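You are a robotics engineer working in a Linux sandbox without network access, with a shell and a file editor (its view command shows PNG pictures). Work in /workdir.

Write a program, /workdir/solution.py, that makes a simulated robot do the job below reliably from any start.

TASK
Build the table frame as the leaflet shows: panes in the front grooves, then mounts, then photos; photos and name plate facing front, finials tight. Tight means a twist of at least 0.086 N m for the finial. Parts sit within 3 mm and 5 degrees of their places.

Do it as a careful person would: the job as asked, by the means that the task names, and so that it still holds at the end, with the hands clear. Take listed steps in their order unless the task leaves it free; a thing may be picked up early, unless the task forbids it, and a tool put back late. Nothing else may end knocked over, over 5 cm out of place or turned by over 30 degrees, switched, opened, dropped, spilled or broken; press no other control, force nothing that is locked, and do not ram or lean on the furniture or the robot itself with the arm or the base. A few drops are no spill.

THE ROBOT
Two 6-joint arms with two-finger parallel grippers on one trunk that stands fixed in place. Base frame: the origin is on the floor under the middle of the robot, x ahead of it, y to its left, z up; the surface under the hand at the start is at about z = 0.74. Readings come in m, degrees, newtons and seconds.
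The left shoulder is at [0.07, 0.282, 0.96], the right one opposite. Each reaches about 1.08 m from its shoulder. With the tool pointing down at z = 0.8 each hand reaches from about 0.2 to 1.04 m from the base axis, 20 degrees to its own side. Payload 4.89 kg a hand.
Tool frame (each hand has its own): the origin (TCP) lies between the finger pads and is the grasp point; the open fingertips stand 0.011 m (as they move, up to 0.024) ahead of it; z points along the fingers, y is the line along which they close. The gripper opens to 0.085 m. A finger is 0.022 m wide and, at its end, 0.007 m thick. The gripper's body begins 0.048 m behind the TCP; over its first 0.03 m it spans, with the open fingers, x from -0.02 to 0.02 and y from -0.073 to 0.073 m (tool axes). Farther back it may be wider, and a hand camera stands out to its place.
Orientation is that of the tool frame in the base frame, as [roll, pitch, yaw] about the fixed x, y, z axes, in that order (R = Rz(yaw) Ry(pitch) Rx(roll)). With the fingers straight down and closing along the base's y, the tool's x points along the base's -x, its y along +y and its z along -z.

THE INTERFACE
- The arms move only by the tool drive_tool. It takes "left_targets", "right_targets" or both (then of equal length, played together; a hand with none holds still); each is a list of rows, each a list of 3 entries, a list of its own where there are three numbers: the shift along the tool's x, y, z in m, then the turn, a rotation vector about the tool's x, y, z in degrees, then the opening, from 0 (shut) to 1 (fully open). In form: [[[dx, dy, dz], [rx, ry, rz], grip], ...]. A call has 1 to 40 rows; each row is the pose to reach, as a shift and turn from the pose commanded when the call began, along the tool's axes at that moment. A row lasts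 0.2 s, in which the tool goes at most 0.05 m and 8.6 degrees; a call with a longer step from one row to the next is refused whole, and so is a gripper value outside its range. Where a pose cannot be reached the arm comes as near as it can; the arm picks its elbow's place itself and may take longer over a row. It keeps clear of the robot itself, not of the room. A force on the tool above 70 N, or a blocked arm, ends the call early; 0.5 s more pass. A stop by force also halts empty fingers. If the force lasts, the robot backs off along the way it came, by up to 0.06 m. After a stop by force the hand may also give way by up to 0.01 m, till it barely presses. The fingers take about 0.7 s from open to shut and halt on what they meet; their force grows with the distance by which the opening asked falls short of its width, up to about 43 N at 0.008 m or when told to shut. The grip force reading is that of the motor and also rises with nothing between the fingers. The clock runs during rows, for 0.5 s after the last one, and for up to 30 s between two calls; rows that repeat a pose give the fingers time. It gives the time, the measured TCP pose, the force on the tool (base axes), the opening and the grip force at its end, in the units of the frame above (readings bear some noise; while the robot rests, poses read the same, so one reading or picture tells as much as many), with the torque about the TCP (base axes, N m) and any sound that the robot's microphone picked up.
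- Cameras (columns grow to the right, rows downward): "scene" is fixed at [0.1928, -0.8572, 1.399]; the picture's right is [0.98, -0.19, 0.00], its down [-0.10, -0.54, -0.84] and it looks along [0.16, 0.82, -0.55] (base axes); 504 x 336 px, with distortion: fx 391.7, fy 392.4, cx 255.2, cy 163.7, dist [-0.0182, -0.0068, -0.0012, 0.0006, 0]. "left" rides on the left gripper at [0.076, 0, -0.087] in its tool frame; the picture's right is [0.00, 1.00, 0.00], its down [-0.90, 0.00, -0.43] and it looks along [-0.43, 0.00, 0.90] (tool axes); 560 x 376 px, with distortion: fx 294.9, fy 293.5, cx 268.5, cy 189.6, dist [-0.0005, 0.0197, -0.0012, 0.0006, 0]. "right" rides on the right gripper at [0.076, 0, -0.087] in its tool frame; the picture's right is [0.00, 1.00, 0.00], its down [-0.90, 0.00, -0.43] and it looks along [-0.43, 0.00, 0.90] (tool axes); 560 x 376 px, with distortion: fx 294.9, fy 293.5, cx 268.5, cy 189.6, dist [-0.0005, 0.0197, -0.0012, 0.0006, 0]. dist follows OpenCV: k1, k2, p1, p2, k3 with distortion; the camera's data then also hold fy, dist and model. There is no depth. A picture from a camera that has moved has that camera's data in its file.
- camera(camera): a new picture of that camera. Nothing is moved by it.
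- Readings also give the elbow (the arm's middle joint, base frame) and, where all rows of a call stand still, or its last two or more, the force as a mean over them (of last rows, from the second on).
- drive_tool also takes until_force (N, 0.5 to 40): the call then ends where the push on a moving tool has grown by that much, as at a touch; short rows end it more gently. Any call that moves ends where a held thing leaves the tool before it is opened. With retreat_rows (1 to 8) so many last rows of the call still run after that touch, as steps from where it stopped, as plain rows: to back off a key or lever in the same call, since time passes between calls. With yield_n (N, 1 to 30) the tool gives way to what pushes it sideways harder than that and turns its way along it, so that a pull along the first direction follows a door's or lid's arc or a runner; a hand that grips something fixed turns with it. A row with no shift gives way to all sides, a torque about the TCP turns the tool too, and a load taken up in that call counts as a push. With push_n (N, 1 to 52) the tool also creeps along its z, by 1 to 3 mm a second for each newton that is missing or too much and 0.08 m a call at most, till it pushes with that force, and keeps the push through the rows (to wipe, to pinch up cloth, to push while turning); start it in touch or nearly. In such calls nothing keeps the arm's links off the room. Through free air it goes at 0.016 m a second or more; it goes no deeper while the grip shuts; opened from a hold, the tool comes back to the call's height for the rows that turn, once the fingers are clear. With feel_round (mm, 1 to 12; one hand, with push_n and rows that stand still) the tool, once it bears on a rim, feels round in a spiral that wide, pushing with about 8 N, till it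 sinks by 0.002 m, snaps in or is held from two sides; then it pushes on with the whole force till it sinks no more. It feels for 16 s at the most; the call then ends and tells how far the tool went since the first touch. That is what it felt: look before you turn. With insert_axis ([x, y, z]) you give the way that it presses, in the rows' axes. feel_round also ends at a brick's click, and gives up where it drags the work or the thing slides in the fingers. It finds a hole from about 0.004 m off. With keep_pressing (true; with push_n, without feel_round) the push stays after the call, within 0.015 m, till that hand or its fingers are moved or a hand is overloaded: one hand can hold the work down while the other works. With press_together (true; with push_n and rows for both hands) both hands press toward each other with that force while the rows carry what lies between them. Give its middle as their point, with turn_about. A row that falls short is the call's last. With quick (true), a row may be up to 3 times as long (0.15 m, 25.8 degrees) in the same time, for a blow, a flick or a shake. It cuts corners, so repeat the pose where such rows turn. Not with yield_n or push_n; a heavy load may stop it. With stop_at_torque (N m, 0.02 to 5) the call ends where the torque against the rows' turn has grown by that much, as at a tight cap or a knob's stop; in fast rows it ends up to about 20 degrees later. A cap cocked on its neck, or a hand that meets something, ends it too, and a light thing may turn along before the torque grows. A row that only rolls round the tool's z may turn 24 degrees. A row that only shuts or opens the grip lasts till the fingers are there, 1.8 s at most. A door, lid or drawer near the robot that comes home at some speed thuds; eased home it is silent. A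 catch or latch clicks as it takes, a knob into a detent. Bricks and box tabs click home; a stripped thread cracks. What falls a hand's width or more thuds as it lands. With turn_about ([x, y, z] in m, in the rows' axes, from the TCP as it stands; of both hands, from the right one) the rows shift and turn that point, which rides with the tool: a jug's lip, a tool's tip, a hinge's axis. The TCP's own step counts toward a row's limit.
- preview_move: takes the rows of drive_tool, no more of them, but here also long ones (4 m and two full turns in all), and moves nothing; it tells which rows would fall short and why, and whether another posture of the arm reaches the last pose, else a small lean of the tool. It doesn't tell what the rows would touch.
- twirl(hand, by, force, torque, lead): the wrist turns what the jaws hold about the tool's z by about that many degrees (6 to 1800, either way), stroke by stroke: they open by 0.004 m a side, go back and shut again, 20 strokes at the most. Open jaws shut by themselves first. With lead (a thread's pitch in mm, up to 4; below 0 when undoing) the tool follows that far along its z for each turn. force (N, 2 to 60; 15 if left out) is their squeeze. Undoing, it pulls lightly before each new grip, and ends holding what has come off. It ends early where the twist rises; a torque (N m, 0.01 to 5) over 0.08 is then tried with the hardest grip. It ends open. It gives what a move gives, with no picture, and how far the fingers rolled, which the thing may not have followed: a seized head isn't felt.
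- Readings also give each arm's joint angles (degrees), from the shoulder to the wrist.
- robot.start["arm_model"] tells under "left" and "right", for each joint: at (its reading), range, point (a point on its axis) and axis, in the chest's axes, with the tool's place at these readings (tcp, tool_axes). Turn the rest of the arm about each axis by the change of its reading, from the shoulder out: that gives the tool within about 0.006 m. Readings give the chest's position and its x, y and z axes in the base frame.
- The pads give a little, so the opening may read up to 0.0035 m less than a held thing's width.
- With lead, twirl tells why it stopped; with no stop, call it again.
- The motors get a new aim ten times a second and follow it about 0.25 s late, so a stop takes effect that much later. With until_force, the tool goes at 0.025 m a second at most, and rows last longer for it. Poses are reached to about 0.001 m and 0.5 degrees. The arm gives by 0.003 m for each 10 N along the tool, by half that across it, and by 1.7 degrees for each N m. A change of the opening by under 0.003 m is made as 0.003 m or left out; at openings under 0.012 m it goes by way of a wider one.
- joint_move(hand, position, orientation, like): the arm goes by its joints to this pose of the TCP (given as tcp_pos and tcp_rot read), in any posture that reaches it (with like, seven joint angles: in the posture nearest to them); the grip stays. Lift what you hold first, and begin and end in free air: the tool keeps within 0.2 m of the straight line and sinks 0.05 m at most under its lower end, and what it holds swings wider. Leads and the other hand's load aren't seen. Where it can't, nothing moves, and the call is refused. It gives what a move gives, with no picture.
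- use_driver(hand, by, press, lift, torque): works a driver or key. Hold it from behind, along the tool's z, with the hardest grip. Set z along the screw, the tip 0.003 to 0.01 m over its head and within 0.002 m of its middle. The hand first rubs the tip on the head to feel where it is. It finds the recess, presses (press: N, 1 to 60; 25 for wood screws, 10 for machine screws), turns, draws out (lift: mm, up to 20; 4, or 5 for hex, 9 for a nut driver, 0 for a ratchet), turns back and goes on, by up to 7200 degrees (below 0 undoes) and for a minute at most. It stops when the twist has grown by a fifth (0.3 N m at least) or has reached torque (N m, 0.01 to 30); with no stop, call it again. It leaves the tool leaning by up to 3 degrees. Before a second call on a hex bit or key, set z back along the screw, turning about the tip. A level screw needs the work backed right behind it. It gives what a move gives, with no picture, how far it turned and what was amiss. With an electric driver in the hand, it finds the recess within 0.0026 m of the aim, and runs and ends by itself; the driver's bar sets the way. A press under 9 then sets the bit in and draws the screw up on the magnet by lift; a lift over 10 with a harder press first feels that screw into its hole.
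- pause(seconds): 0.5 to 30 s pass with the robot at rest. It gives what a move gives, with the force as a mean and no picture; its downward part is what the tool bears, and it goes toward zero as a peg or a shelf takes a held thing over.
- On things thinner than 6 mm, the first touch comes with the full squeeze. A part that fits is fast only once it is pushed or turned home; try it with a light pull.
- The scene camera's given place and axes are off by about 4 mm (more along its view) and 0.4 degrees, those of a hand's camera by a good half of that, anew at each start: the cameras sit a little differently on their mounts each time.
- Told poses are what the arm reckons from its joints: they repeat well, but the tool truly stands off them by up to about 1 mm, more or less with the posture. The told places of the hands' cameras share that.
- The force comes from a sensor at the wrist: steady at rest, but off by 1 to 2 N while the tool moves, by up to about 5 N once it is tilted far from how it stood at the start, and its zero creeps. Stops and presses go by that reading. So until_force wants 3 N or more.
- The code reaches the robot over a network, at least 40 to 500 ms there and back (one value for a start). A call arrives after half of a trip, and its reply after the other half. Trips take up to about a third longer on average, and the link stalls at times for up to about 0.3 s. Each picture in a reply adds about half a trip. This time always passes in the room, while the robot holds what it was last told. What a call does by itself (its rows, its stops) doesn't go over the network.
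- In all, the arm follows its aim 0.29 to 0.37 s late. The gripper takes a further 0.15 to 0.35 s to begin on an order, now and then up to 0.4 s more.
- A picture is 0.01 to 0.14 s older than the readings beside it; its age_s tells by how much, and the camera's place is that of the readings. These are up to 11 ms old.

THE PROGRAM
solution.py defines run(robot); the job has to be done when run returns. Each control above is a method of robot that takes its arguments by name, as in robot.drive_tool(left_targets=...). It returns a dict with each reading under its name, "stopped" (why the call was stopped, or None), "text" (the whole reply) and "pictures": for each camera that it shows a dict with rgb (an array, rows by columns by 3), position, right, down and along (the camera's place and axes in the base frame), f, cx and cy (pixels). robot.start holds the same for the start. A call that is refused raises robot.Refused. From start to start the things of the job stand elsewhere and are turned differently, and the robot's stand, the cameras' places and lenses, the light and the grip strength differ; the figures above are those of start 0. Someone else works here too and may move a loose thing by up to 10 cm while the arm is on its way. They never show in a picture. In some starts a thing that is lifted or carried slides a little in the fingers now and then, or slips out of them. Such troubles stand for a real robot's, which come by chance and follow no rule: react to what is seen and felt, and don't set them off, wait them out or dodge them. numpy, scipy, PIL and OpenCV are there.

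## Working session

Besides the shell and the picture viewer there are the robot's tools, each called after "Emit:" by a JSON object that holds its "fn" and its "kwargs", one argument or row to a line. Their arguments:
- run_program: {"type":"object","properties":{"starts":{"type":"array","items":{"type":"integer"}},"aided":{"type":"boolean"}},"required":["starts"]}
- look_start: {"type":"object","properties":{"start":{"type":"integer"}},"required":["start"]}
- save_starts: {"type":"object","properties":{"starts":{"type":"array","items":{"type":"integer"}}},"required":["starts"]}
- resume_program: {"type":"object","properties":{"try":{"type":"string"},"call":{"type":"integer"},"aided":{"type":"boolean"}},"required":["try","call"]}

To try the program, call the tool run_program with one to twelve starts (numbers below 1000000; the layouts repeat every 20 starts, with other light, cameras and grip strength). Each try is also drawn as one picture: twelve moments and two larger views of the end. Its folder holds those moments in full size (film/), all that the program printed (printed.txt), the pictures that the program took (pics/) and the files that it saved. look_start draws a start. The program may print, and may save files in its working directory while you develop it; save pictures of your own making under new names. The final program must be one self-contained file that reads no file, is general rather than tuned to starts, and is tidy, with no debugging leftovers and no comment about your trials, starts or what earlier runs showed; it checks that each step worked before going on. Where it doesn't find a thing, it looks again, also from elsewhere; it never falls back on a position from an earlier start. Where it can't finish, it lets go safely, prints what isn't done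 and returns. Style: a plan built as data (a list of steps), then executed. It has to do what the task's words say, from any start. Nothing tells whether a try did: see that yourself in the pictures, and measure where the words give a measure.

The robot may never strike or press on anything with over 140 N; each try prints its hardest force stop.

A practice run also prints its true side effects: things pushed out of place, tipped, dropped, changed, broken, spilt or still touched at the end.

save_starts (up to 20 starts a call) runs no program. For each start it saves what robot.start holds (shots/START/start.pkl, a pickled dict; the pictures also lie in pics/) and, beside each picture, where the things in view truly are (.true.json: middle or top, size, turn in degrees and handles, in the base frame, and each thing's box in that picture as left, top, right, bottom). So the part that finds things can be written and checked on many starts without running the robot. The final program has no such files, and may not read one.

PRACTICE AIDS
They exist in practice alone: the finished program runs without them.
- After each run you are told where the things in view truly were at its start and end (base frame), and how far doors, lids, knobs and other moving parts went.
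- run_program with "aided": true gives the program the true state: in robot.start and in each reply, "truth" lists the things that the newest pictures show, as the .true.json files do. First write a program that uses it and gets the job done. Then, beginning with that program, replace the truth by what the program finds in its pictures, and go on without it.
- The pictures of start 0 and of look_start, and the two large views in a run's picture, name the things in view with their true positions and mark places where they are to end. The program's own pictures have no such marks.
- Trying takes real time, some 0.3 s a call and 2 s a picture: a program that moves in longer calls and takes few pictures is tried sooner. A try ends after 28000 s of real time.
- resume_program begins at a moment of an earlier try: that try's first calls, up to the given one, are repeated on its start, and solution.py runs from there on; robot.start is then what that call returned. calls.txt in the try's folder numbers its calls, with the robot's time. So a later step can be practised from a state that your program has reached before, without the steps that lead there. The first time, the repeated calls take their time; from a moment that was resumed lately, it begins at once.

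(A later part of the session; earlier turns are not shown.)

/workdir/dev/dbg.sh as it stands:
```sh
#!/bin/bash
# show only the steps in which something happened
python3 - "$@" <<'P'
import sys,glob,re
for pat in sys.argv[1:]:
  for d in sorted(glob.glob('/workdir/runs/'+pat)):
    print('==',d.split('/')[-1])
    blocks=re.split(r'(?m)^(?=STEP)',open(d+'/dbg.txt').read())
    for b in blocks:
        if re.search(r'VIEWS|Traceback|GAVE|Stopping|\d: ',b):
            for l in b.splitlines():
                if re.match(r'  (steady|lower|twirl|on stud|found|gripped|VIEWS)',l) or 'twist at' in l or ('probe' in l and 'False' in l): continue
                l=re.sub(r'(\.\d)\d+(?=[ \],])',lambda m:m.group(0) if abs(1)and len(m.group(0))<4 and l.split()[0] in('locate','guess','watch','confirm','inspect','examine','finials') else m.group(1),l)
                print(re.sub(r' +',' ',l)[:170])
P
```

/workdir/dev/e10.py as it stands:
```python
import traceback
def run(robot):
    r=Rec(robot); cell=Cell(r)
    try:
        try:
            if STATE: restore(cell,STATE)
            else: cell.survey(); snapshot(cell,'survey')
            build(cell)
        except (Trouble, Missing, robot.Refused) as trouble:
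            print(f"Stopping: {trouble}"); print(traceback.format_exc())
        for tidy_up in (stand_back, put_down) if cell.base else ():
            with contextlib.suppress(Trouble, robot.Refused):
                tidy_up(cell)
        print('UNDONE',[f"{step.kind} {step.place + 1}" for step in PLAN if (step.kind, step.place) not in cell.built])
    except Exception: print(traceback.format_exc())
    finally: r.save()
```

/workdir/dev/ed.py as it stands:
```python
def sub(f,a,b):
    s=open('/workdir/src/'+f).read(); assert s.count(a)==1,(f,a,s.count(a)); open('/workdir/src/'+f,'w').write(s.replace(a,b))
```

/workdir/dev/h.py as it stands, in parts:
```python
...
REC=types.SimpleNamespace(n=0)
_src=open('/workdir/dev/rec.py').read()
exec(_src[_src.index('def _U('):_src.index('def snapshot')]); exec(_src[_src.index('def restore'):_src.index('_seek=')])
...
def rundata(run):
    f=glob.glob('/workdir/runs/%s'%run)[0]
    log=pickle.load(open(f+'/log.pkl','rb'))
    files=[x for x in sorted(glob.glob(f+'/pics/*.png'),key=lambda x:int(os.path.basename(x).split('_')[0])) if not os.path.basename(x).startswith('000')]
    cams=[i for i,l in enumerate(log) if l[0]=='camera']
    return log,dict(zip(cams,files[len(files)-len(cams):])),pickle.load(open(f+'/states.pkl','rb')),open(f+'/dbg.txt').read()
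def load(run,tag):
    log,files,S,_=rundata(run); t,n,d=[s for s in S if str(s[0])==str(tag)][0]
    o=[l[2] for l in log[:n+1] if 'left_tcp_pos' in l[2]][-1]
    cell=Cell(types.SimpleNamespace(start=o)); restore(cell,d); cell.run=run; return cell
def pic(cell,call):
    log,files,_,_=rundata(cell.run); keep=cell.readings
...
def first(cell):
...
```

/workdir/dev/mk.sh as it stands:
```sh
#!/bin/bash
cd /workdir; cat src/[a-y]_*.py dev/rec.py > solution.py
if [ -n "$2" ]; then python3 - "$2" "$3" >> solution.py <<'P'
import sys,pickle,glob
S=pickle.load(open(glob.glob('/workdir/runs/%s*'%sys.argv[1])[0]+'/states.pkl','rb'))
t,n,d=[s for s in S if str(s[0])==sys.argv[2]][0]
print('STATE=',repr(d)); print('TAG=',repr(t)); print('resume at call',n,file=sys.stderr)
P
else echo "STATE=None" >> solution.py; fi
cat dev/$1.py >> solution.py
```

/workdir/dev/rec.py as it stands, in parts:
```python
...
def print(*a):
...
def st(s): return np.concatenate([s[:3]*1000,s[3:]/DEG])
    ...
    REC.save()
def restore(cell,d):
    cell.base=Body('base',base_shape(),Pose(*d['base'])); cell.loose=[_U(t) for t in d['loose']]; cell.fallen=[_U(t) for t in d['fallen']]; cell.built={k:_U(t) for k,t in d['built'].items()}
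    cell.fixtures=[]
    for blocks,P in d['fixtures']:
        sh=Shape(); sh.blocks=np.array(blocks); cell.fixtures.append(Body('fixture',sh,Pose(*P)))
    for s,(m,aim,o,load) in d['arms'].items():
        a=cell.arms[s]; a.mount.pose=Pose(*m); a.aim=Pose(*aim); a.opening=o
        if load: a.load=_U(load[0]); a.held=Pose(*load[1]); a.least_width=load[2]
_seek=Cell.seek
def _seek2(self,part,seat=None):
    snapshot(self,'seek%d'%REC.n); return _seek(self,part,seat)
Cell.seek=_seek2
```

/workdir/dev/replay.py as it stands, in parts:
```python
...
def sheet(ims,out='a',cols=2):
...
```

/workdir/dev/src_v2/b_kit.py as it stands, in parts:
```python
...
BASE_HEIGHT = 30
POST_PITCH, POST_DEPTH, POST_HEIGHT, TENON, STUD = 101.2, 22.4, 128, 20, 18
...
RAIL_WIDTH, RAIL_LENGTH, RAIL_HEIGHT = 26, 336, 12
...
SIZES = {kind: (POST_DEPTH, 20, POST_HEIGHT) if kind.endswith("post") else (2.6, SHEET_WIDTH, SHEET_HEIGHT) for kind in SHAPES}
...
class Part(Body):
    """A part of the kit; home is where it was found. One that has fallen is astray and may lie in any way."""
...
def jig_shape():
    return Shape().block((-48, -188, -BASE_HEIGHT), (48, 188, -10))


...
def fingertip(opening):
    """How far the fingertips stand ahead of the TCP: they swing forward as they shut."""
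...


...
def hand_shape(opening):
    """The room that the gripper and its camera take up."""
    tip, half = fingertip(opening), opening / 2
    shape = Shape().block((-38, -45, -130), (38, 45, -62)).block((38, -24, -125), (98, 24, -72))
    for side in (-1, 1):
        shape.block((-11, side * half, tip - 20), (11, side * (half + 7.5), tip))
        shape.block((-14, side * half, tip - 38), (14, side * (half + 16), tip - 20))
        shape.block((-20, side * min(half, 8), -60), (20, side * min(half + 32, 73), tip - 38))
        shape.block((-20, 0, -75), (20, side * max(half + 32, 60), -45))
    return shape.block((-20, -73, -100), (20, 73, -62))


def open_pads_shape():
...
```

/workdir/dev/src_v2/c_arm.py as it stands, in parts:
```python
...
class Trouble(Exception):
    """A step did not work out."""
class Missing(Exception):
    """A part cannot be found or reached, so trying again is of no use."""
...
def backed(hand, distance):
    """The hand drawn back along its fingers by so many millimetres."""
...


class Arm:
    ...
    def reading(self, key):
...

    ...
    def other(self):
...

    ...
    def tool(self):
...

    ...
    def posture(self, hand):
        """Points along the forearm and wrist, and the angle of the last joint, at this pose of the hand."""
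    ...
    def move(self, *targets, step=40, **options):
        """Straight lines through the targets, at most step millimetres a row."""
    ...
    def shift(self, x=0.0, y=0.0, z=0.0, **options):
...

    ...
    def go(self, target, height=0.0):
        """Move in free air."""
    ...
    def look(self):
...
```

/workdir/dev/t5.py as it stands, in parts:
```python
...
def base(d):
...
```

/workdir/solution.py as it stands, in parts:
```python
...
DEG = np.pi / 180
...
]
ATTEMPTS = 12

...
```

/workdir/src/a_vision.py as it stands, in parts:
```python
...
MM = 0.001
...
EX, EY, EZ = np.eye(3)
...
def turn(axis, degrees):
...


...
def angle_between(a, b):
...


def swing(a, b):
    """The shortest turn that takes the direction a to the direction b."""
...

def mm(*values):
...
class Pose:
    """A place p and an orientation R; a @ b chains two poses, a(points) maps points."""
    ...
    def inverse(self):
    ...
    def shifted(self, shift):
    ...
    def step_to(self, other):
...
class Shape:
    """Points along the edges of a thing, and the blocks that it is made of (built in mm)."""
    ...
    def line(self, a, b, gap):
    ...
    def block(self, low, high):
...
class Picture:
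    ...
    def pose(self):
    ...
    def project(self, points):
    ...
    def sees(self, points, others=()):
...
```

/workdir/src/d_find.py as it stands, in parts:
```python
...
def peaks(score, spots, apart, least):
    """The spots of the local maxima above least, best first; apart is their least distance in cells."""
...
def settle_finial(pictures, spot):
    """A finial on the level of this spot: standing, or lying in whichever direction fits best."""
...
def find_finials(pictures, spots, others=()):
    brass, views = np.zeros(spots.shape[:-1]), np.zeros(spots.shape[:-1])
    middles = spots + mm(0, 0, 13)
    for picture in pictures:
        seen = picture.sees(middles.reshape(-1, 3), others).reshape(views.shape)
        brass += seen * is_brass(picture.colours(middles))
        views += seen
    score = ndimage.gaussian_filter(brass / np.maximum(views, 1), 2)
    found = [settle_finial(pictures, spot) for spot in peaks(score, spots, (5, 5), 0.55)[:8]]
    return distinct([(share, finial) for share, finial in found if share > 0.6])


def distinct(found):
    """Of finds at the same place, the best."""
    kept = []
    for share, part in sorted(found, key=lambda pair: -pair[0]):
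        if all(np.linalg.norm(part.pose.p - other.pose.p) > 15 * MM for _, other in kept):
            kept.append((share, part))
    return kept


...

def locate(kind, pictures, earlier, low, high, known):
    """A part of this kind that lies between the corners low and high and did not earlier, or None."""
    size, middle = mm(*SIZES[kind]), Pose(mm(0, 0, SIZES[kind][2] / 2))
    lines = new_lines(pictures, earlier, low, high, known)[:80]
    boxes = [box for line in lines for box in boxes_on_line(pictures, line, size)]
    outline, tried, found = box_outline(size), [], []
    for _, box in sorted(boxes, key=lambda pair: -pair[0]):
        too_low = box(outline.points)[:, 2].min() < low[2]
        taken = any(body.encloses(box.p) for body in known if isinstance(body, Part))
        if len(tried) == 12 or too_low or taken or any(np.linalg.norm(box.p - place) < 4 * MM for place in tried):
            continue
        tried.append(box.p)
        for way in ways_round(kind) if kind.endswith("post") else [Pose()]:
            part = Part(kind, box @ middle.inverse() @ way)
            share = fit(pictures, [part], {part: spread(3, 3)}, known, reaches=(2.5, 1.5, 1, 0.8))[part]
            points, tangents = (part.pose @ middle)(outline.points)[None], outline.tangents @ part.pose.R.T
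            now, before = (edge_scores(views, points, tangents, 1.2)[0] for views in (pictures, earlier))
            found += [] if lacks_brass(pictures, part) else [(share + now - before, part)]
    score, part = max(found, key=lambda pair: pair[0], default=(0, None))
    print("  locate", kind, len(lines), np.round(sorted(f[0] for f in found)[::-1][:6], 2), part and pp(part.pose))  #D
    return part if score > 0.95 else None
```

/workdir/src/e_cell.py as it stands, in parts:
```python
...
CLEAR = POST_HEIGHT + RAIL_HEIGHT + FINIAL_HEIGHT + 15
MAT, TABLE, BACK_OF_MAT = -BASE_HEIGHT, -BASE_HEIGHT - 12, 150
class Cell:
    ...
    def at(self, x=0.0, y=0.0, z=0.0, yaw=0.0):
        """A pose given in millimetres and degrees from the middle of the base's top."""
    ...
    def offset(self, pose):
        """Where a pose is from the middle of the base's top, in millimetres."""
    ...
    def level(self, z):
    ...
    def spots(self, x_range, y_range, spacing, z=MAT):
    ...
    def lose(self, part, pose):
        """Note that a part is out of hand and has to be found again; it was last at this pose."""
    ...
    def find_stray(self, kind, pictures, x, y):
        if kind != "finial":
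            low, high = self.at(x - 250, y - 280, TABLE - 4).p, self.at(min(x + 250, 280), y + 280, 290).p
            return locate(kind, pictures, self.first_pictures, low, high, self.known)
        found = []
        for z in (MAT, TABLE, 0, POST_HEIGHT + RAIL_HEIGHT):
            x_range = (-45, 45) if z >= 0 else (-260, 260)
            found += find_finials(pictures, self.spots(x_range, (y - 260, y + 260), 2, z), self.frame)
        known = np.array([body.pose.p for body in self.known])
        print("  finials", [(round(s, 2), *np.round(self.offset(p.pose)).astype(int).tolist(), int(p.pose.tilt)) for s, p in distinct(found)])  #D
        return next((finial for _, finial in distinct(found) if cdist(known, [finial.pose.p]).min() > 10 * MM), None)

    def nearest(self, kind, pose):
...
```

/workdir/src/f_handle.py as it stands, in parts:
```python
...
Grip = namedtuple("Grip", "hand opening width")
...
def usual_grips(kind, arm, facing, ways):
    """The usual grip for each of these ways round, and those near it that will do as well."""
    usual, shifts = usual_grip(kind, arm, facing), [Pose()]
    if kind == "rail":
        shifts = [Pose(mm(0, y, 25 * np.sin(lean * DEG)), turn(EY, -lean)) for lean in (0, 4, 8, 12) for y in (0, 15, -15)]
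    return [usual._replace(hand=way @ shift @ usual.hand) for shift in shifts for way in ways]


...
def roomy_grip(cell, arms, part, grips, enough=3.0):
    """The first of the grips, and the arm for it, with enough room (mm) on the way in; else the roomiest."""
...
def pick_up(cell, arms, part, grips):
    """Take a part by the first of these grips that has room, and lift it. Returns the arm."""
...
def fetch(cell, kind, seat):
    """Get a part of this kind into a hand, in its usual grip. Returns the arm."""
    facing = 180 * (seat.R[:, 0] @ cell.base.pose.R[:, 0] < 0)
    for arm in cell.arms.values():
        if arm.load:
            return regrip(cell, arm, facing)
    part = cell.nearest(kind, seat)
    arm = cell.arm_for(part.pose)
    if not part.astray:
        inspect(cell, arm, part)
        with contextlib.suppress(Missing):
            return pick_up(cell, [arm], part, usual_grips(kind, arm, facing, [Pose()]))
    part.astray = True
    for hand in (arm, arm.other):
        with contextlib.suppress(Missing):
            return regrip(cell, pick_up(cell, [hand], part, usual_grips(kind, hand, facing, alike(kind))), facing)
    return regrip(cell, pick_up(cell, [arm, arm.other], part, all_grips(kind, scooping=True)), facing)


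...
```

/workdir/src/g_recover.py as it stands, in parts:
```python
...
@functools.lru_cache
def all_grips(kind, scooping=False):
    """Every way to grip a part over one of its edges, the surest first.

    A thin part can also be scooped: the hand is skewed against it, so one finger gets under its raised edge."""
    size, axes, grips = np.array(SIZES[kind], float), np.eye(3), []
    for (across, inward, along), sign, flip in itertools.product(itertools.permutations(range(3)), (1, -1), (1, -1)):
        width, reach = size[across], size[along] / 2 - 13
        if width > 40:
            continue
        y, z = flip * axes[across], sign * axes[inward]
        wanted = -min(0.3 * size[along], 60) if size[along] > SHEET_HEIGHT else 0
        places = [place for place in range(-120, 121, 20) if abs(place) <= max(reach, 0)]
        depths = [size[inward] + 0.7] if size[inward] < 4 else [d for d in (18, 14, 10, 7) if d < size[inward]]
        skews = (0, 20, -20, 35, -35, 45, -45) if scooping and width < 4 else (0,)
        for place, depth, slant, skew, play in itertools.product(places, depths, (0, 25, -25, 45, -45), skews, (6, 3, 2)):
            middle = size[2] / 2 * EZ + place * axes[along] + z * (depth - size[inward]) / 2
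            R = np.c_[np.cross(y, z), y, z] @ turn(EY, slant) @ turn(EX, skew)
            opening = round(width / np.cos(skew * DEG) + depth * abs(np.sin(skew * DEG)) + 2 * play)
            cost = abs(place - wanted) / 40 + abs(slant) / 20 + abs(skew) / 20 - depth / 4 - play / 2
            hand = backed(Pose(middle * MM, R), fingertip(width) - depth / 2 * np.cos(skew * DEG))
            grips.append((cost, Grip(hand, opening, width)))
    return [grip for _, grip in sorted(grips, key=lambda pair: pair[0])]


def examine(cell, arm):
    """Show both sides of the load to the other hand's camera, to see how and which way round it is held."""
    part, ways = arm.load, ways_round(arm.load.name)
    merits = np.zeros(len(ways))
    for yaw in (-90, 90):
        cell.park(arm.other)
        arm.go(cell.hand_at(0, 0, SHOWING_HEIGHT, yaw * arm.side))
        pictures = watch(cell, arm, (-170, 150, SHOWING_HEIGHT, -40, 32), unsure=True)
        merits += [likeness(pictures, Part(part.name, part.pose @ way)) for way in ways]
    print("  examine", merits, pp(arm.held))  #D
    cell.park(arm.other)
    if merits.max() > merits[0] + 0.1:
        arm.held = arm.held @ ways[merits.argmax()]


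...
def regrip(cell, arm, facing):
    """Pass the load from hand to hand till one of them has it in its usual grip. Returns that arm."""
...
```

```bash
cd /workdir; cat > dev/t34.py <<'E'
exec(open('/workdir/dev/h.py').read())
def overlay(p,tool,shape,z=2):
    im=cv2.resize(p.rgb[:,:,::-1].copy(),None,fx=z,fy=z,interpolation=cv2.INTER_CUBIC)
    im=(255*(im/255.)**0.6).astype(np.uint8)
    for pts,col in shape:
        uv=(p.project(tool(mm(*pts)))+.5)*z
        cv2.polylines(im,[np.int32(uv)],False,col,1,cv2.LINE_AA)
    return im
run='015_start106'; cell=load(run,'survey'); log,files,S,_=rundata(run)
ims=[]
for c in (452,457):
    p=pic(cell,c); o=[l[2] for l in log[:c+1] if 'left_tcp_pos' in l[2]][-1]; cell.readings=o
    arm=cell.arms[-1]; print(arm.width,log[c][1])
    sh=[]
    for x in (-10,10):
      for s in (-1,1):
        sh.append(([(x,s*73,-62),(x,s*73,-100)],(0,0,255))); sh.append(([(x,s*66,-62),(x,s*66,-100)],(0,255,0))); sh.append(([(x,s*60,-45),(x,s*60,-62)],(255,0,0)))
    ims.append(overlay(p,arm.tool,sh))
sheet(ims,cols=1)
E
python3 dev/t34.py
```

```text
25.9 {'camera': 'left'}
25.9 {'camera': 'left'}
```

View /workdir/v/a.png

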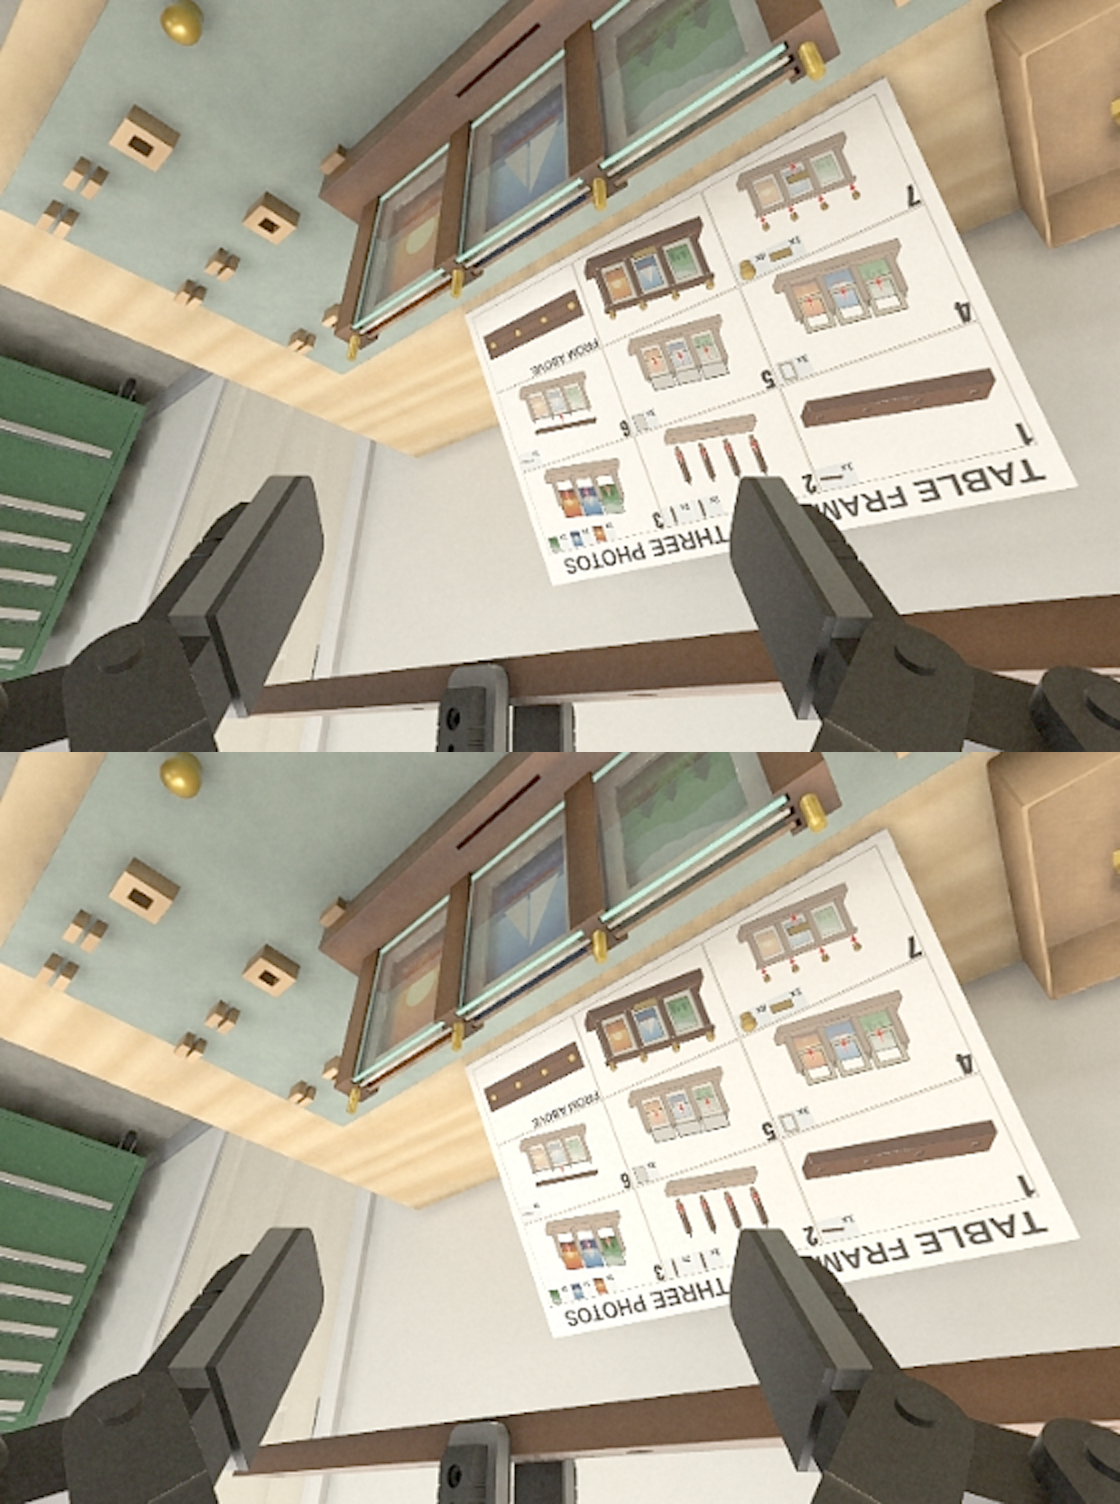

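```bash
cd /workdir; dev/dbg.sh 014_start16 | sed -n '/name plate 0/,$p' | cut -c1-150 | head -30; python3 - <<'E'
import pickle,numpy as np
from scipy.spatial.transform import Rotation as R
for run,lo in (('015_start102',1060),('014_start16',660)):
  log=pickle.load(open('/workdir/runs/%s/log.pkl'%run,'rb'))
  for i,(n,k,o) in enumerate(log):
    for h in('left','right'):
        if i>lo and n=='drive_tool' and h+'_targets' in k and k[h+'_targets'][0][2]==0 and log[i-1][0]=='drive_tool' and log[i-1][1].get(h+'_targets',[[0,0,0]])[0][2]>0:
            p=log[i-1][2]; M=R.from_euler('xyz',p[h+'_tcp_rot'],degrees=True).as_matrix()
            print(run,i,h,'y-axis tilt %.1f x-axis tilt %.1f'%tuple(np.degrees(np.arcsin(M[2,[1,0]]))),'z',p[h+'_tcp_pos'][2],o[h+'_tcp_pos'][2],'F',p[h+'_ft_force'],o[h+'_ft_force'],'w',p[h+'_gripper_width'],o[h+'_gripper_width'])
E
```

```text
STEP 18 name plate 0 [10] 659
 inspect name plate 0.82 [-163.25 -0. -29.98] [-0.15 -0.01 -0.05 0. -0. -0.14]
 room 3.0 left [ -6.2 0. 31.4 0. 158. 0. ] (85, 70) [ 0.3 0. -0.9]
 take name plate 70.0 [-0.2 0.1 0.2 -0.3 0.1 0.1] [1.5 0.6 0.2] 22.7
 DROP name plate [-27.7 -1.4 12.4]
name plate 1: dropped
 guess 0.53 [ 0.05 -0.11 -14.62 -0.08 -0.06 0. ]
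 guess 0.35 [ 0.17 -0.03 -0.15 -0.65 -0.17 0.03]
 locate name plate 80 [1.56 1.22 1.14 0.85 0.84 0.82] [405.69 -32.05 771.5 61.86 46.85 -31.98]
 sought name plate [-56.3 17.8 -10.3] [ 61.8 46.8 -31.9] True
 room 1.8 left [-20.4 -10.2 15. -55.5 87.2 -87.2] (34, 30.0) [ 0.2 -0.1 -0.9]
 take name plate 30.0 [-2.3 1.2 1.0 -0.1 0.0 -0.2] [0.7 0.7 0.4] 23.0
 lifted 704 30.0 [ 0.8 1.3 -1. ] [-13.7 -17.6 -75.2 -0.1 0.0 -0.2]
 watch 0.89 [-0.38 0.71 -0.03 0.53 -0.01 -1.87] 30.0 708
 watch 0.88 [ 0.2 -0.25 0.17 0.04 0.5 0.16] 30.0 713
 examine [ 0.07 0.04 0.47 -0.05] [-15.97 14.87 12.77 56.52 -85.39 86.73]
name plate 1: the name plate cannot be passed to the other hand
 watch 0.87 [-0.45 -0.5 0.07 0.03 0.21 0.01] 30.0 722
 watch 0.8 [ 1.74 0.18 -0.15 -0.14 -0.34 -1.7 ] 30.0 727
 examine [ 0.4 -0.04 0.04 0.02] [-16.61 -15.2 14.18 -55.86 -87.98 -86.69]
name plate 1: the name plate cannot be passed to the other hand
 guess 0.55 [-3.06 -2.7 -0.24 -0.49 -4.46 -0.12]
 guess 0.91 [ 0.04 -0.05 0.12 0.17 0.67 -0.07]
 sought name plate [-163.2 -0.0 -29.8] [ 0.1 0.6 -0.0] False
 inspect name plate 0.33 [-161.57 -0.23 -29.82] [ 1.63 -0.17 0.06 0. 0. -2.66]
name plate 1: the name plate is no longer where it was
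name plate 1: the left arm did not get where it was sent (it fell short)
name plate 1: the left arm did not get where it was sent (it fell short)
name plate 1: the left arm did not get where it was sent (it fell short)
name plate 1: the left arm did not get where it was sent (it fell short)
015_start102 1076 left y-axis tilt -3.9 x-axis tilt 1.4 z 0.7643 0.7654 F [0.4, 1.0, -0.5] [0.5, 1.6, 4.4] w 0.0416 0.0
015_start102 1096 left y-axis tilt -4.8 x-axis tilt 1.1 z 0.7644 0.7657 F [1.3, 1.0, 0.4] [0.4, 1.4, 4.8] w 0.0425 0.0
015_start102 1116 left y-axis tilt -4.7 x-axis tilt 1.8 z 0.7644 0.7661 F [1.4, 1.5, -0.8] [0.4, 2.3, 3.1] w 0.0425 0.0
015_start102 1136 left y-axis tilt -2.0 x-axis tilt 1.9 z 0.7634 0.766 F [0.1, 1.5, -0.4] [-0.5, 1.7, 5.8] w 0.0428 0.0
015_start102 1156 left y-axis tilt -0.4 x-axis tilt 1.8 z 0.7641 0.766 F [1.3, 1.8, -2.3] [0.0, 1.3, 4.6] w 0.0419 0.0
015_start102 1176 left y-axis tilt -1.6 x-axis tilt 2.3 z 0.7643 0.7661 F [0.7, 2.0, -1.7] [0.2, 2.6, 3.0] w 0.0425 0.0
015_start102 1196 left y-axis tilt -0.5 x-axis tilt 2.4 z 0.7633 0.7661 F [0.3, 2.8, -1.2] [-1.4, 1.1, 6.8] w 0.0419 0.0
015_start102 1216 left y-axis tilt -3.6 x-axis tilt 2.1 z 0.764 0.766 F [0.3, 1.8, -0.1] [0.2, 2.5, 3.1] w 0.0419 0.0
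014_start16 666 left y-axis tilt 0.3 x-axis tilt -21.9 z 0.7831 0.7832 F [1.4, 0.8, 0.2] [1.5, 0.6, 0.2] w 0.0848 0.07
014_start16 700 left y-axis tilt -13.5 x-axis tilt -8.6 z 0.7848 0.785 F [0.8, 1.0, 0.0] [0.7, 0.7, 0.4] w 0.0339 0.03
```

```bash
cd /workdir; cat > dev/t35.py <<'E'
exec(open('/workdir/dev/h.py').read())
cell=load(sys.argv[1],'survey'); F=first(cell)
def ortho(z,P,res=1.0,xr=(-250,200),yr=(-470,470)):
    pts=cell.spots(xr,yr,res,z); acc=[]
    for p in P:
        seen=p.sees(pts.reshape(-1,3),[cell.base]).reshape(pts.shape[:2])
        uv=np.float32(p.project(pts)); c=cv2.remap(p.rgb,uv,None,cv2.INTER_LINEAR).astype(np.float32); c[~seen]=np.nan; acc.append(c)
    return np.nan_to_num(np.nanmedian(acc,axis=0)).astype(np.uint8)
import warnings; warnings.simplefilter('ignore')
ims=[]
for z in (-10,-30):
    im=ortho(z,F,res=0.8)[::-1,::-1,::-1].copy()
    for x in range(-200,201,50): cv2.putText(im,str(x),(0,int((200-x)/0.8)+4),0,0.4,(0,0,255)); cv2.line(im,(35,int((200-x)/.8)),(50,int((200-x)/.8)),(0,0,255))
    for y in range(-450,451,50): cv2.putText(im,str(y),(int((470-y)/0.8)-12,12),0,0.4,(0,0,255)); cv2.line(im,(int((470-y)/.8),15),(int((470-y)/.8),25),(0,0,255))
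    ims.append(im)
sheet(ims,cols=1)
E
python3 dev/t35.py 015_start106
```

```text
(no output)
```

View /workdir/v/a.png

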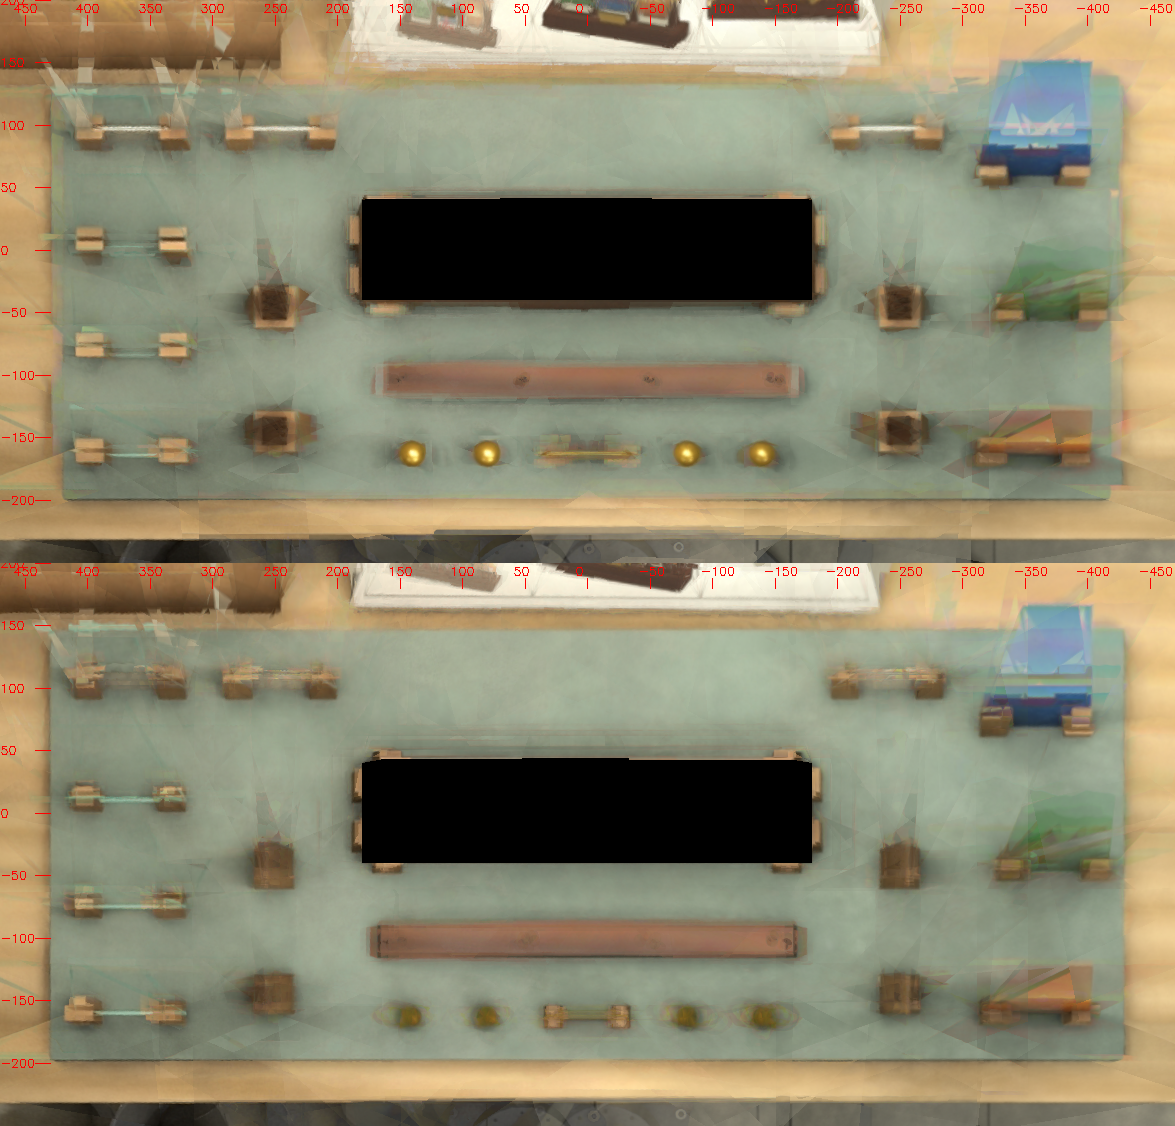

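```bash
cd /workdir; python3 - <<'E'
exec(open('dev/ed.py').read())
sub('b_kit.py','''    return Shape().block((-48, -188, -BASE_HEIGHT), (48, 188, -10))
''','''    """The stops round the two ends of the base."""
    return Shape().block((-48, 146, -BASE_HEIGHT), (48, 188, -10)).block((-48, -146, -BASE_HEIGHT), (48, -188, -10))
''')
sub('b_kit.py','''        shape.block((-20, 0, -75), (20, side * max(half + 32, 60), -45))
    return shape.block((-20, -73, -100), (20, 73, -62))
''','''        shape.block((-20, 0, -75), (20, side * max(half + 32, 60), -45))
        shape.block((-20, 0, -100), (20, side * (64 + 0.22 * half), -62))
    return shape
''')
sub('f_handle.py','for lean in (0, 4, 8, 12) for y','for lean in (0, 4, 8) for y')
sub('d_find.py','''    score = ndimage.gaussian_filter(brass / np.maximum(views, 1), 2)
    found = [settle_finial(pictures, spot) for spot in peaks(score, spots, (5, 5), 0.55)[:8]]
    return distinct([(share, finial) for share, finial in found if share > 0.6])
''','''    score = ndimage.gaussian_filter(brass / np.maximum(views, 3), 2)
    found = [settle_finial(pictures, spot) for spot in peaks(score, spots, (5, 5), 0.66)[:8]]
    return distinct([(share, finial) for share, finial in found if share > 0.42])
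''')
sub('d_find.py','np.linalg.norm(part.pose.p - other.pose.p) > 15 * MM for _, other in kept','np.linalg.norm((part.pose.p - other.pose.p)[:2]) > 15 * MM for _, other in kept')
sub('e_cell.py','''        for z in (MAT, TABLE, 0, POST_HEIGHT + RAIL_HEIGHT):
            x_range = (-45, 45) if z >= 0 else (-260, 260)
''','''        for z in (MAT, TABLE, 0, POST_HEIGHT + RAIL_HEIGHT, POST_HEIGHT + STUD):
            x_range = (-45, 45) if z >= 0 else (-260, BACK_OF_MAT)
''')
sub('e_cell.py','''        return next((finial for _, finial in distinct(found) if cdist(known, [finial.pose.p]).min() > 10 * MM), None)
''','''        new = [finial for _, finial in distinct(found) if cdist(known, [finial.pose.p]).min() > 12 * MM]
        return min(new, key=lambda finial: np.linalg.norm(self.offset(finial.pose)[:2] - (x, y)), default=None)
''')
sub('d_find.py','''    print("  locate", kind,''','''    print("  locate", kind,''')
sub('d_find.py','''    return part if score > 0.95 else None''','''    return levelled(part) if score > 0.95 else None''')
sub('d_find.py','''def locate(kind, pictures''','''def levelled(part):
    """A small part that seems to lie nearly flat does lie flat; its tilt is hard to see."""
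    up = part.pose.R[:, np.abs(part.pose.R[2]).argmax()]
    up, middle = up * np.sign(up[2]), Pose(part.middle)
    if part.name == "name plate" and angle_between(up, EZ) < 7:
        part.pose = middle @ Pose(R=swing(up, EZ)) @ middle.inverse() @ part.pose
    return part


def locate(kind, pictures''')
sub('g_recover.py','''        depths = [size[inward] + 0.7] if size[inward] < 4 else [d for d in (18, 14, 10, 7) if d < size[inward]]
''','''        depths = [depth for depth in (18, 14, 10, 7) if depth < size[inward]] or [10] + [size[inward] + 0.7] * lying
''')
sub('g_recover.py','def all_grips(kind, scooping=False):','def all_grips(kind, lying=False):')
sub('g_recover.py','if scooping and width','if lying and width')
sub('f_handle.py','all_grips(kind, scooping=True)','all_grips(kind, lying=True)')
sub('g_recover.py','''def examine(cell, arm):''','''def slide_clear(cell, part):
    """Press the fingertips on a part that lies flat, and slide it away from what keeps the fingers off its sides."""
    size, obstacles, points = np.array(SIZES[part.name]), cell.obstacles(but=part), part.bulk
    up, along = np.abs(part.pose.R[2]).argmax(), size.argmax()
    slides = np.array([np.outer(np.arange(0, 41, 4) * MM, turn(EZ, yaw)[:, 0]) for yaw in range(0, 360, 30)])
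    room = obstacles.query(points + slides[:, :, None])[0].min(axis=2) / MM
    room[np.minimum.accumulate(room, axis=1) < min(room[0, 0], 3)] = 0
    if abs(part.pose.R[2, up]) < 0.99 or up == along or np.median(size) > 40 or room.max() < room[0, 0] + 5:
        raise Missing(f"the {part.name} lies where the fingers cannot get at it")
    z, opening, grips = -np.eye(3)[up] * np.sign(part.pose.R[2, up]), min(size[along] - 30, 60), []
    for slant, y in itertools.product((0, 20, -20), (np.eye(3)[along], -np.eye(3)[along])):
        over = Pose(mm(0, 0, size[2] / 2) - z * (size[up] / 2 + 4) * MM, np.c_[np.cross(y, z), y, z] @ turn(EY, slant))
        tips = Pose(mm(-11 * np.sign(slant), 0, fingertip(opening)))
        grips.append(Grip(over @ tips.inverse(), opening, 0))
    arm, grip = roomy_grip(cell, list(cell.arms.values()), part, grips)
    cell.park(arm.other)
    hand, arm.opening = part.pose @ grip.hand, opening
    arm.go(backed(hand, 50), cell.level(CLEAR + 70))
    cell.lose(part, part.pose)
    arm.move(hand, step=10, until_force=8)
    arm.shift(z=-9, step=1, until_force=5)
    slide = slides.reshape(-1, 3)[room.argmax()]
    print("  slide", slide / MM, room[0, 0], room.max(), st(hand.step_to(arm.tool)), arm.reading("ft_force"))  #D
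    arm.move(arm.aim.shifted(slide - mm(0, 0, 1.5)), step=3)
    print("  slid", st(hand.step_to(arm.tool)), arm.reading("ft_force"))  #D


def examine(cell, arm):''')
sub('f_handle.py','''    return regrip(cell, pick_up(cell, [arm, arm.other], part, all_grips(kind, lying=True)), facing)
''','''    with contextlib.suppress(Missing):
        return regrip(cell, pick_up(cell, [arm, arm.other], part, all_grips(kind, lying=True)), facing)
    slide_clear(cell, part)
    raise Trouble(f"the {kind} had to be slid clear first")
''')
s=open('dev/rec.py').read()
s=s.replace('''def restore(cell,d):
''','''def old_first(cell,run):
    import glob,os
    f='/workdir/runs/'+run; log=_pk.load(open(f+'/log.pkl','rb')); n=_pk.load(open(f+'/states.pkl','rb'))[0][1]
    files=[x for x in sorted(glob.glob(f+'/pics/*.png'),key=lambda x:int(os.path.basename(x).split('_')[0])) if not os.path.basename(x).startswith('000')]
    out=[]
    for i,x in zip([i for i,l in enumerate(log) if l[0]=='camera'],files):
        if i>n: break
        h=log[i][1]['camera']; data=dict(log[i][2]['pictures'][h]); data['rgb']=cv2.imread(x)[:,:,::-1]
        keep=cell.readings,cell.robot; cell.readings=log[i-1][2]
        class R: camera=staticmethod(lambda camera:{'pictures':{h:data}})
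        cell.robot=R; out.append(cell.arms[1 if h=='left' else -1].look()); cell.readings,cell.robot=keep
    return out[1:]
def restore(cell,d):
''')
s=s.replace('''a.least_width=load[2]
''','''a.least_width=load[2]
    if cell.fixtures: cell.fixtures[0].shape=jig_shape()
    if globals().get('RUN'): cell.first_pictures=old_first(cell,RUN)
''')
open('dev/rec.py','w').write(s)
s=open('dev/mk.sh').read().replace("print('TAG=',repr(t));","print('TAG=',repr(t)); print('RUN=',repr(sys.argv[1]));")
open('dev/mk.sh','w').write(s)
E
python3 - <<'E'
import pickle
for r in ('015_start108','015_start104','015_start102'):
    print(r,[(t,n) for t,n,d in pickle.load(open('/workdir/runs/%s/states.pkl'%r,'rb')) if str(t).startswith('seek') or t in(12,13,17)])
E
cat > dev/t36.py <<'E'
exec(open('/workdir/dev/h.py').read())
cell=load('015_start108','17')
def dry(part):
    cell.loose=[part]+[p for p in cell.loose if p.name!=part.name]
    class Stop(Exception): pass
    def park(a): raise Stop
    cell.park=park
    try: roomy_grip(cell,list(cell.arms.values()),part,all_grips(part.name,True))
    except Missing as e: print(e)
    try: slide_clear(cell,part)
    except Stop: pass
    except Missing as e: print('slide',e)
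dry(Part('name plate',cell.at(-70,1.4,-29)@Pose(R=turn(EY,90))))
cell=load('015_start104','12'); dry(Part('rail',cell.at(-66.7,35.6,-30,3.4)))
for x in (-80,-76,-73,-70,-67):
  for y in (0,50):
    p=Part('rail',cell.at(x,y,-30,0)); cell.loose=[p]+[q for q in cell.loose if q.name!='rail']
    try: print(x,y,end=''); roomy_grip(cell,[cell.arms[1]],p,usual_grips('rail',cell.arms[1],0,[Pose()]))
    except Missing as e: print(e)
E
python3 dev/t36.py
```

```text
015_start108 [(12, 373), ('seek387', 387), (13, 441), (17, 606), ('seek621', 621)]
015_start104 [(12, 378), ('seek392', 392), ('seek431', 431), ('seek469', 469), (13, 518), ('seek588', 588), ('seek692', 692), ('seek724', 724), (17, 789), ('seek804', 804)]
015_start102 [(12, 390), ('seek405', 405), (13, 455), ('seek470', 470), ('seek513', 513), ('seek543', 543), ('seek594', 594), ('seek626', 626), ('seek667', 667), ('seek821', 821), ('seek852', 852), ('seek911', 911), (17, 939), ('seek952', 952), ('seek1061', 1061), ('seek1081', 1081), ('seek1101', 1101), ('seek1121', 1121), ('seek1141', 1141), ('seek1161', 1161), ('seek1181', 1181), ('seek1201', 1201)]
the name plate lies where the fingers cannot get at it
slide the name plate lies where the fingers cannot get at it
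the rail lies where the fingers cannot get at it
  room 3.0 left [  3.68   0.    38.04   0.   160.     0.  ] (60, 0) [ 0.34  0.02 -0.94]
-80 0  room 3.0 left [  0.     0.    26.63 127.28 127.28   0.  ] (36, 26) [ 0.  0. -1.]
-80 50  room 3.0 left [ -1.86   0.    28.31 125.24 125.24   4.37] (36, 26) [ 0.07  0.   -1.  ]
-76 0  room 3.0 left [ -1.86   0.    28.31 125.24 125.24   4.37] (36, 26) [ 0.07  0.   -1.  ]
-76 50  room 3.0 left [ -1.86   0.    28.31 125.24 125.24   4.37] (36, 26) [ 0.07  0.   -1.  ]
-73 0  room 2.7 left [ -3.71  15.    29.85 123.13 123.13   8.61] (36, 26) [ 0.14  0.   -0.99]
-73 50  room 2.7 left [ -3.71   0.    29.85 123.13 123.13   8.61] (36, 26) [ 0.14  0.   -0.99]
-70 0  room 0.8 left [ -3.71   0.    29.85 123.13 123.13   8.61] (36, 26) [ 0.14  0.   -0.99]
-70 50  room 0.8 left [ -3.71   0.    29.85 123.13 123.13   8.61] (36, 26) [ 0.14  0.   -0.99]
-67 0the rail lies where the fingers cannot get at it
-67 50the rail lies where the fingers cannot get at it
```

```bash
cd /workdir; cat > dev/t37.py <<'E'
exec(open('/workdir/dev/h.py').read())
cell=load('015_start108','17')
part=Part('name plate',cell.at(-70,1.4,-29)@Pose(R=turn(EY,90))); cell.loose=[part]
size, obstacles, points = np.array(SIZES[part.name]), cell.obstacles(but=part), part.bulk
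slides = np.array([np.outer(np.arange(0, 41, 4) * MM, turn(EZ, yaw)[:, 0]) for yaw in range(0, 360, 30)])
room = obstacles.query(points + slides[:, :, None])[0].min(axis=2) / MM
print(room[6]); up,along=0,1
z, opening, grips = -np.eye(3)[up] * np.sign(part.pose.R[2, up]), min(size[along] - 30, 60), []
ob=cell.obstacles()
for slant, y in itertools.product((0, 20, -20), (np.eye(3)[along], -np.eye(3)[along])):
    over = Pose(mm(0, 0, size[2] / 2) - z * (size[up] / 2 + 4) * MM, np.c_[np.cross(y, z), y, z] @ turn(EY, slant))
    tips = Pose(mm(-11 * np.sign(slant), 0, fingertip(opening)))
    h=part.pose@over@tips.inverse()
    print(slant,cell.offset(h),h.R[:,2],h.R[:,0],[[round(a.room(backed(h,b),opening,ob,cell.level(MAT-2)),1) for b in (0,12,50)] for a in cell.arms.values()],[a.posture(h)[1:] for a in cell.arms.values()])
E
python3 dev/t37.py | sed 's/np.float64//g'
```

```text
[ 0.04  4.    8.   12.   16.   20.   24.   28.   32.   36.   40.  ]
0 [-55.     1.4   -0.78] [-0.  0. -1.] [-1.  0.  0.] [[(-19.3), (-20.0), (-10.2)], [(-19.3), (-20.0), (-10.2)]] [((40.6029579096891), (0.4725369506532917), np.True_), ((-32.136674270827555), (0.3963194214487081), np.True_)]
0 [-55.     1.4   -0.78] [-0.  0. -1.] [ 1. -0. -0.] [[(-19.3), (-20.0), (-10.2)], [(-19.3), (-20.0), (-10.2)]] [((-139.3970420903109), (0.4725369506532917), np.True_), ((147.86332572917243), (0.3963194214487081), np.True_)]
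20 [-57.4    1.4    1.58] [-0.34  0.   -0.94] [-0.94  0.    0.34] [[(-53.6), (-60.1), (-39.7)], [(-53.6), (-60.1), (-39.7)]] [((34.13692872404563), (0.5306639005328412), np.True_), ((-26.28494042143427), (0.4630074428633586), np.True_)]
20 [-52.6    1.4    1.58] [ 0.34 -0.   -0.94] [ 0.94 -0.    0.34] [[(0.0), (0.0), (5.5)], [(0.0), (0.0), (5.5)]] [((-135.36659528997683), (0.426981734782407), np.True_), ((143.89310137949016), (0.3429298942941014), np.True_)]
-20 [-52.6    1.4    1.58] [ 0.34 -0.   -0.94] [-0.94  0.   -0.34] [[(0.0), (0.0), (32.6)], [(0.0), (0.0), (32.6)]] [((44.633404710023186), (0.426981734782407), np.True_), ((-36.106898620509845), (0.3429298942941014), np.True_)]
-20 [-57.4    1.4    1.58] [-0.34  0.   -0.94] [ 0.94 -0.   -0.34] [[(-53.6), (-60.1), (-39.7)], [(-53.6), (-60.1), (-39.7)]] [((-145.86307127595438), (0.5306639005328412), np.True_), ((153.71505957856573), (0.4630074428633586), np.True_)]
```

```bash
cd /workdir; python3 - <<'E'
exec(open('dev/ed.py').read())
sub('g_recover.py','''        over = Pose(mm(0, 0, size[2] / 2) - z * (size[up] / 2 + 4) * MM, np.c_[np.cross(y, z), y, z] @ turn(EY, slant))
        tips = Pose(mm(-11 * np.sign(slant), 0, fingertip(opening)))
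        grips.append(Grip(over @ tips.inverse(), opening, 0))
''','''        tips = size[2] / 2 * EZ - z * (size[up] / 2 + 4 + 11 * abs(np.sin(slant * DEG)))
        R = np.c_[np.cross(y, z), y, z] @ turn(EY, slant)
        grips.append(Grip(backed(Pose(tips * MM, R), fingertip(opening)), opening, 0))
''')
sub('g_recover.py','(0, 20, -20), (np.eye(3)[along]','(0, 15, -15, 25, -25), (np.eye(3)[along]')
E
python3 dev/t36.py | head -4
python3 - <<'E'
s=open('/workdir/dev/e10.py').read()
open('/workdir/dev/e10.py','w').write(s)
E
dev/mk.sh e10 015_start108 seek621; sed -i 's/^ATTEMPTS = 12/ATTEMPTS = 4/' solution.py
```

```text
the name plate lies where the fingers cannot get at it
  room 3.0 left [-30.27   0.     8.99   0.    75.     0.  ] (np.int64(40), 0) [ 0.26 -0.   -0.97]
the rail lies where the fingers cannot get at it
  room 3.0 left [ -5.03   0.    37.64   0.   165.     0.  ] (60, 0) [ 0.26  0.02 -0.97]
resume at call 621
```

Emit:
{"fn": "resume_program", "kwargs": {
  "try": "015_start108",
  "call": 621,
  "aided": true
}}

```text
start 108: the program ran to its end; ended at 2551 s after 128 calls; force stops 0; side effects: none; picture: runs/016_start108/film.png
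truly, at the start (base frame, m): end post middle [0.317, 0.2, 0.835], turned -90.0 degrees; double grooved post middle [0.417, 0.2, 0.835], turned -90.0 degrees; double grooved post middle [0.417, -0.3, 0.835], turned -90.0 degrees; end post middle [0.317, -0.3, 0.835], turned -90.0 degrees; small window mount middle [0.562, 0.315, 0.815], turned -90.0 degrees; hill photo middle [0.417, -0.422, 0.815], turned -90.0 degrees; small pane middle [0.387, 0.315, 0.815], turned -90.0 degrees; small window mount middle [0.562, 0.195, 0.815], turned -90.0 degrees; boat photo middle [0.532, -0.408, 0.815], turned -90.0 degrees; small pane middle [0.472, 0.315, 0.815], turned -90.0 degrees; small window mount middle [0.562, -0.29, 0.815], turned -90.0 degrees; sunset photo middle [0.302, -0.408, 0.815], turned -90.0 degrees; top rail middle [0.342, 0.001, 0.758], turned -92.0 degrees; name plate middle [0.299, -0.05, 0.767], turned -90.0 degrees; finial middle [0.299, 0.09, 0.765], turned -90.0 degrees; finial middle [0.299, 0.03, 0.765], turned -90.0 degrees
truly, at the end (base frame, m): end post middle [0.462, 0.102, 0.845], turned -92.0 degrees; double grooved post middle [0.462, 0.001, 0.845], turned -92.0 degrees; double grooved post middle [0.462, -0.1, 0.845], turned -93.0 degrees; end post middle [0.462, -0.202, 0.845], turned 89.0 degrees; small pane middle [0.455, -0.151, 0.845], turned -90.0 degrees; small window mount middle [0.462, -0.152, 0.845], turned -90.0 degrees; hill photo middle [0.469, 0.051, 0.845], turned -90.0 degrees; small pane middle [0.455, -0.05, 0.845], turned -90.0 degrees; small window mount middle [0.463, 0.052, 0.845], turned -90.0 degrees; boat photo middle [0.469, -0.051, 0.845], turned -90.0 degrees; small pane middle [0.456, 0.052, 0.845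], turned -90.0 degrees; small window mount middle [0.462, -0.051, 0.845], turned -90.0 degrees; sunset photo middle [0.469, -0.152, 0.845], turned -90.0 degrees; top rail middle [0.462, -0.05, 0.916], turned -90.0 degrees; name plate middle [0.407, -0.048, 0.753], turned -90.0 degrees; finial middle [0.462, 0.102, 0.935], turned -59.0 degrees
```

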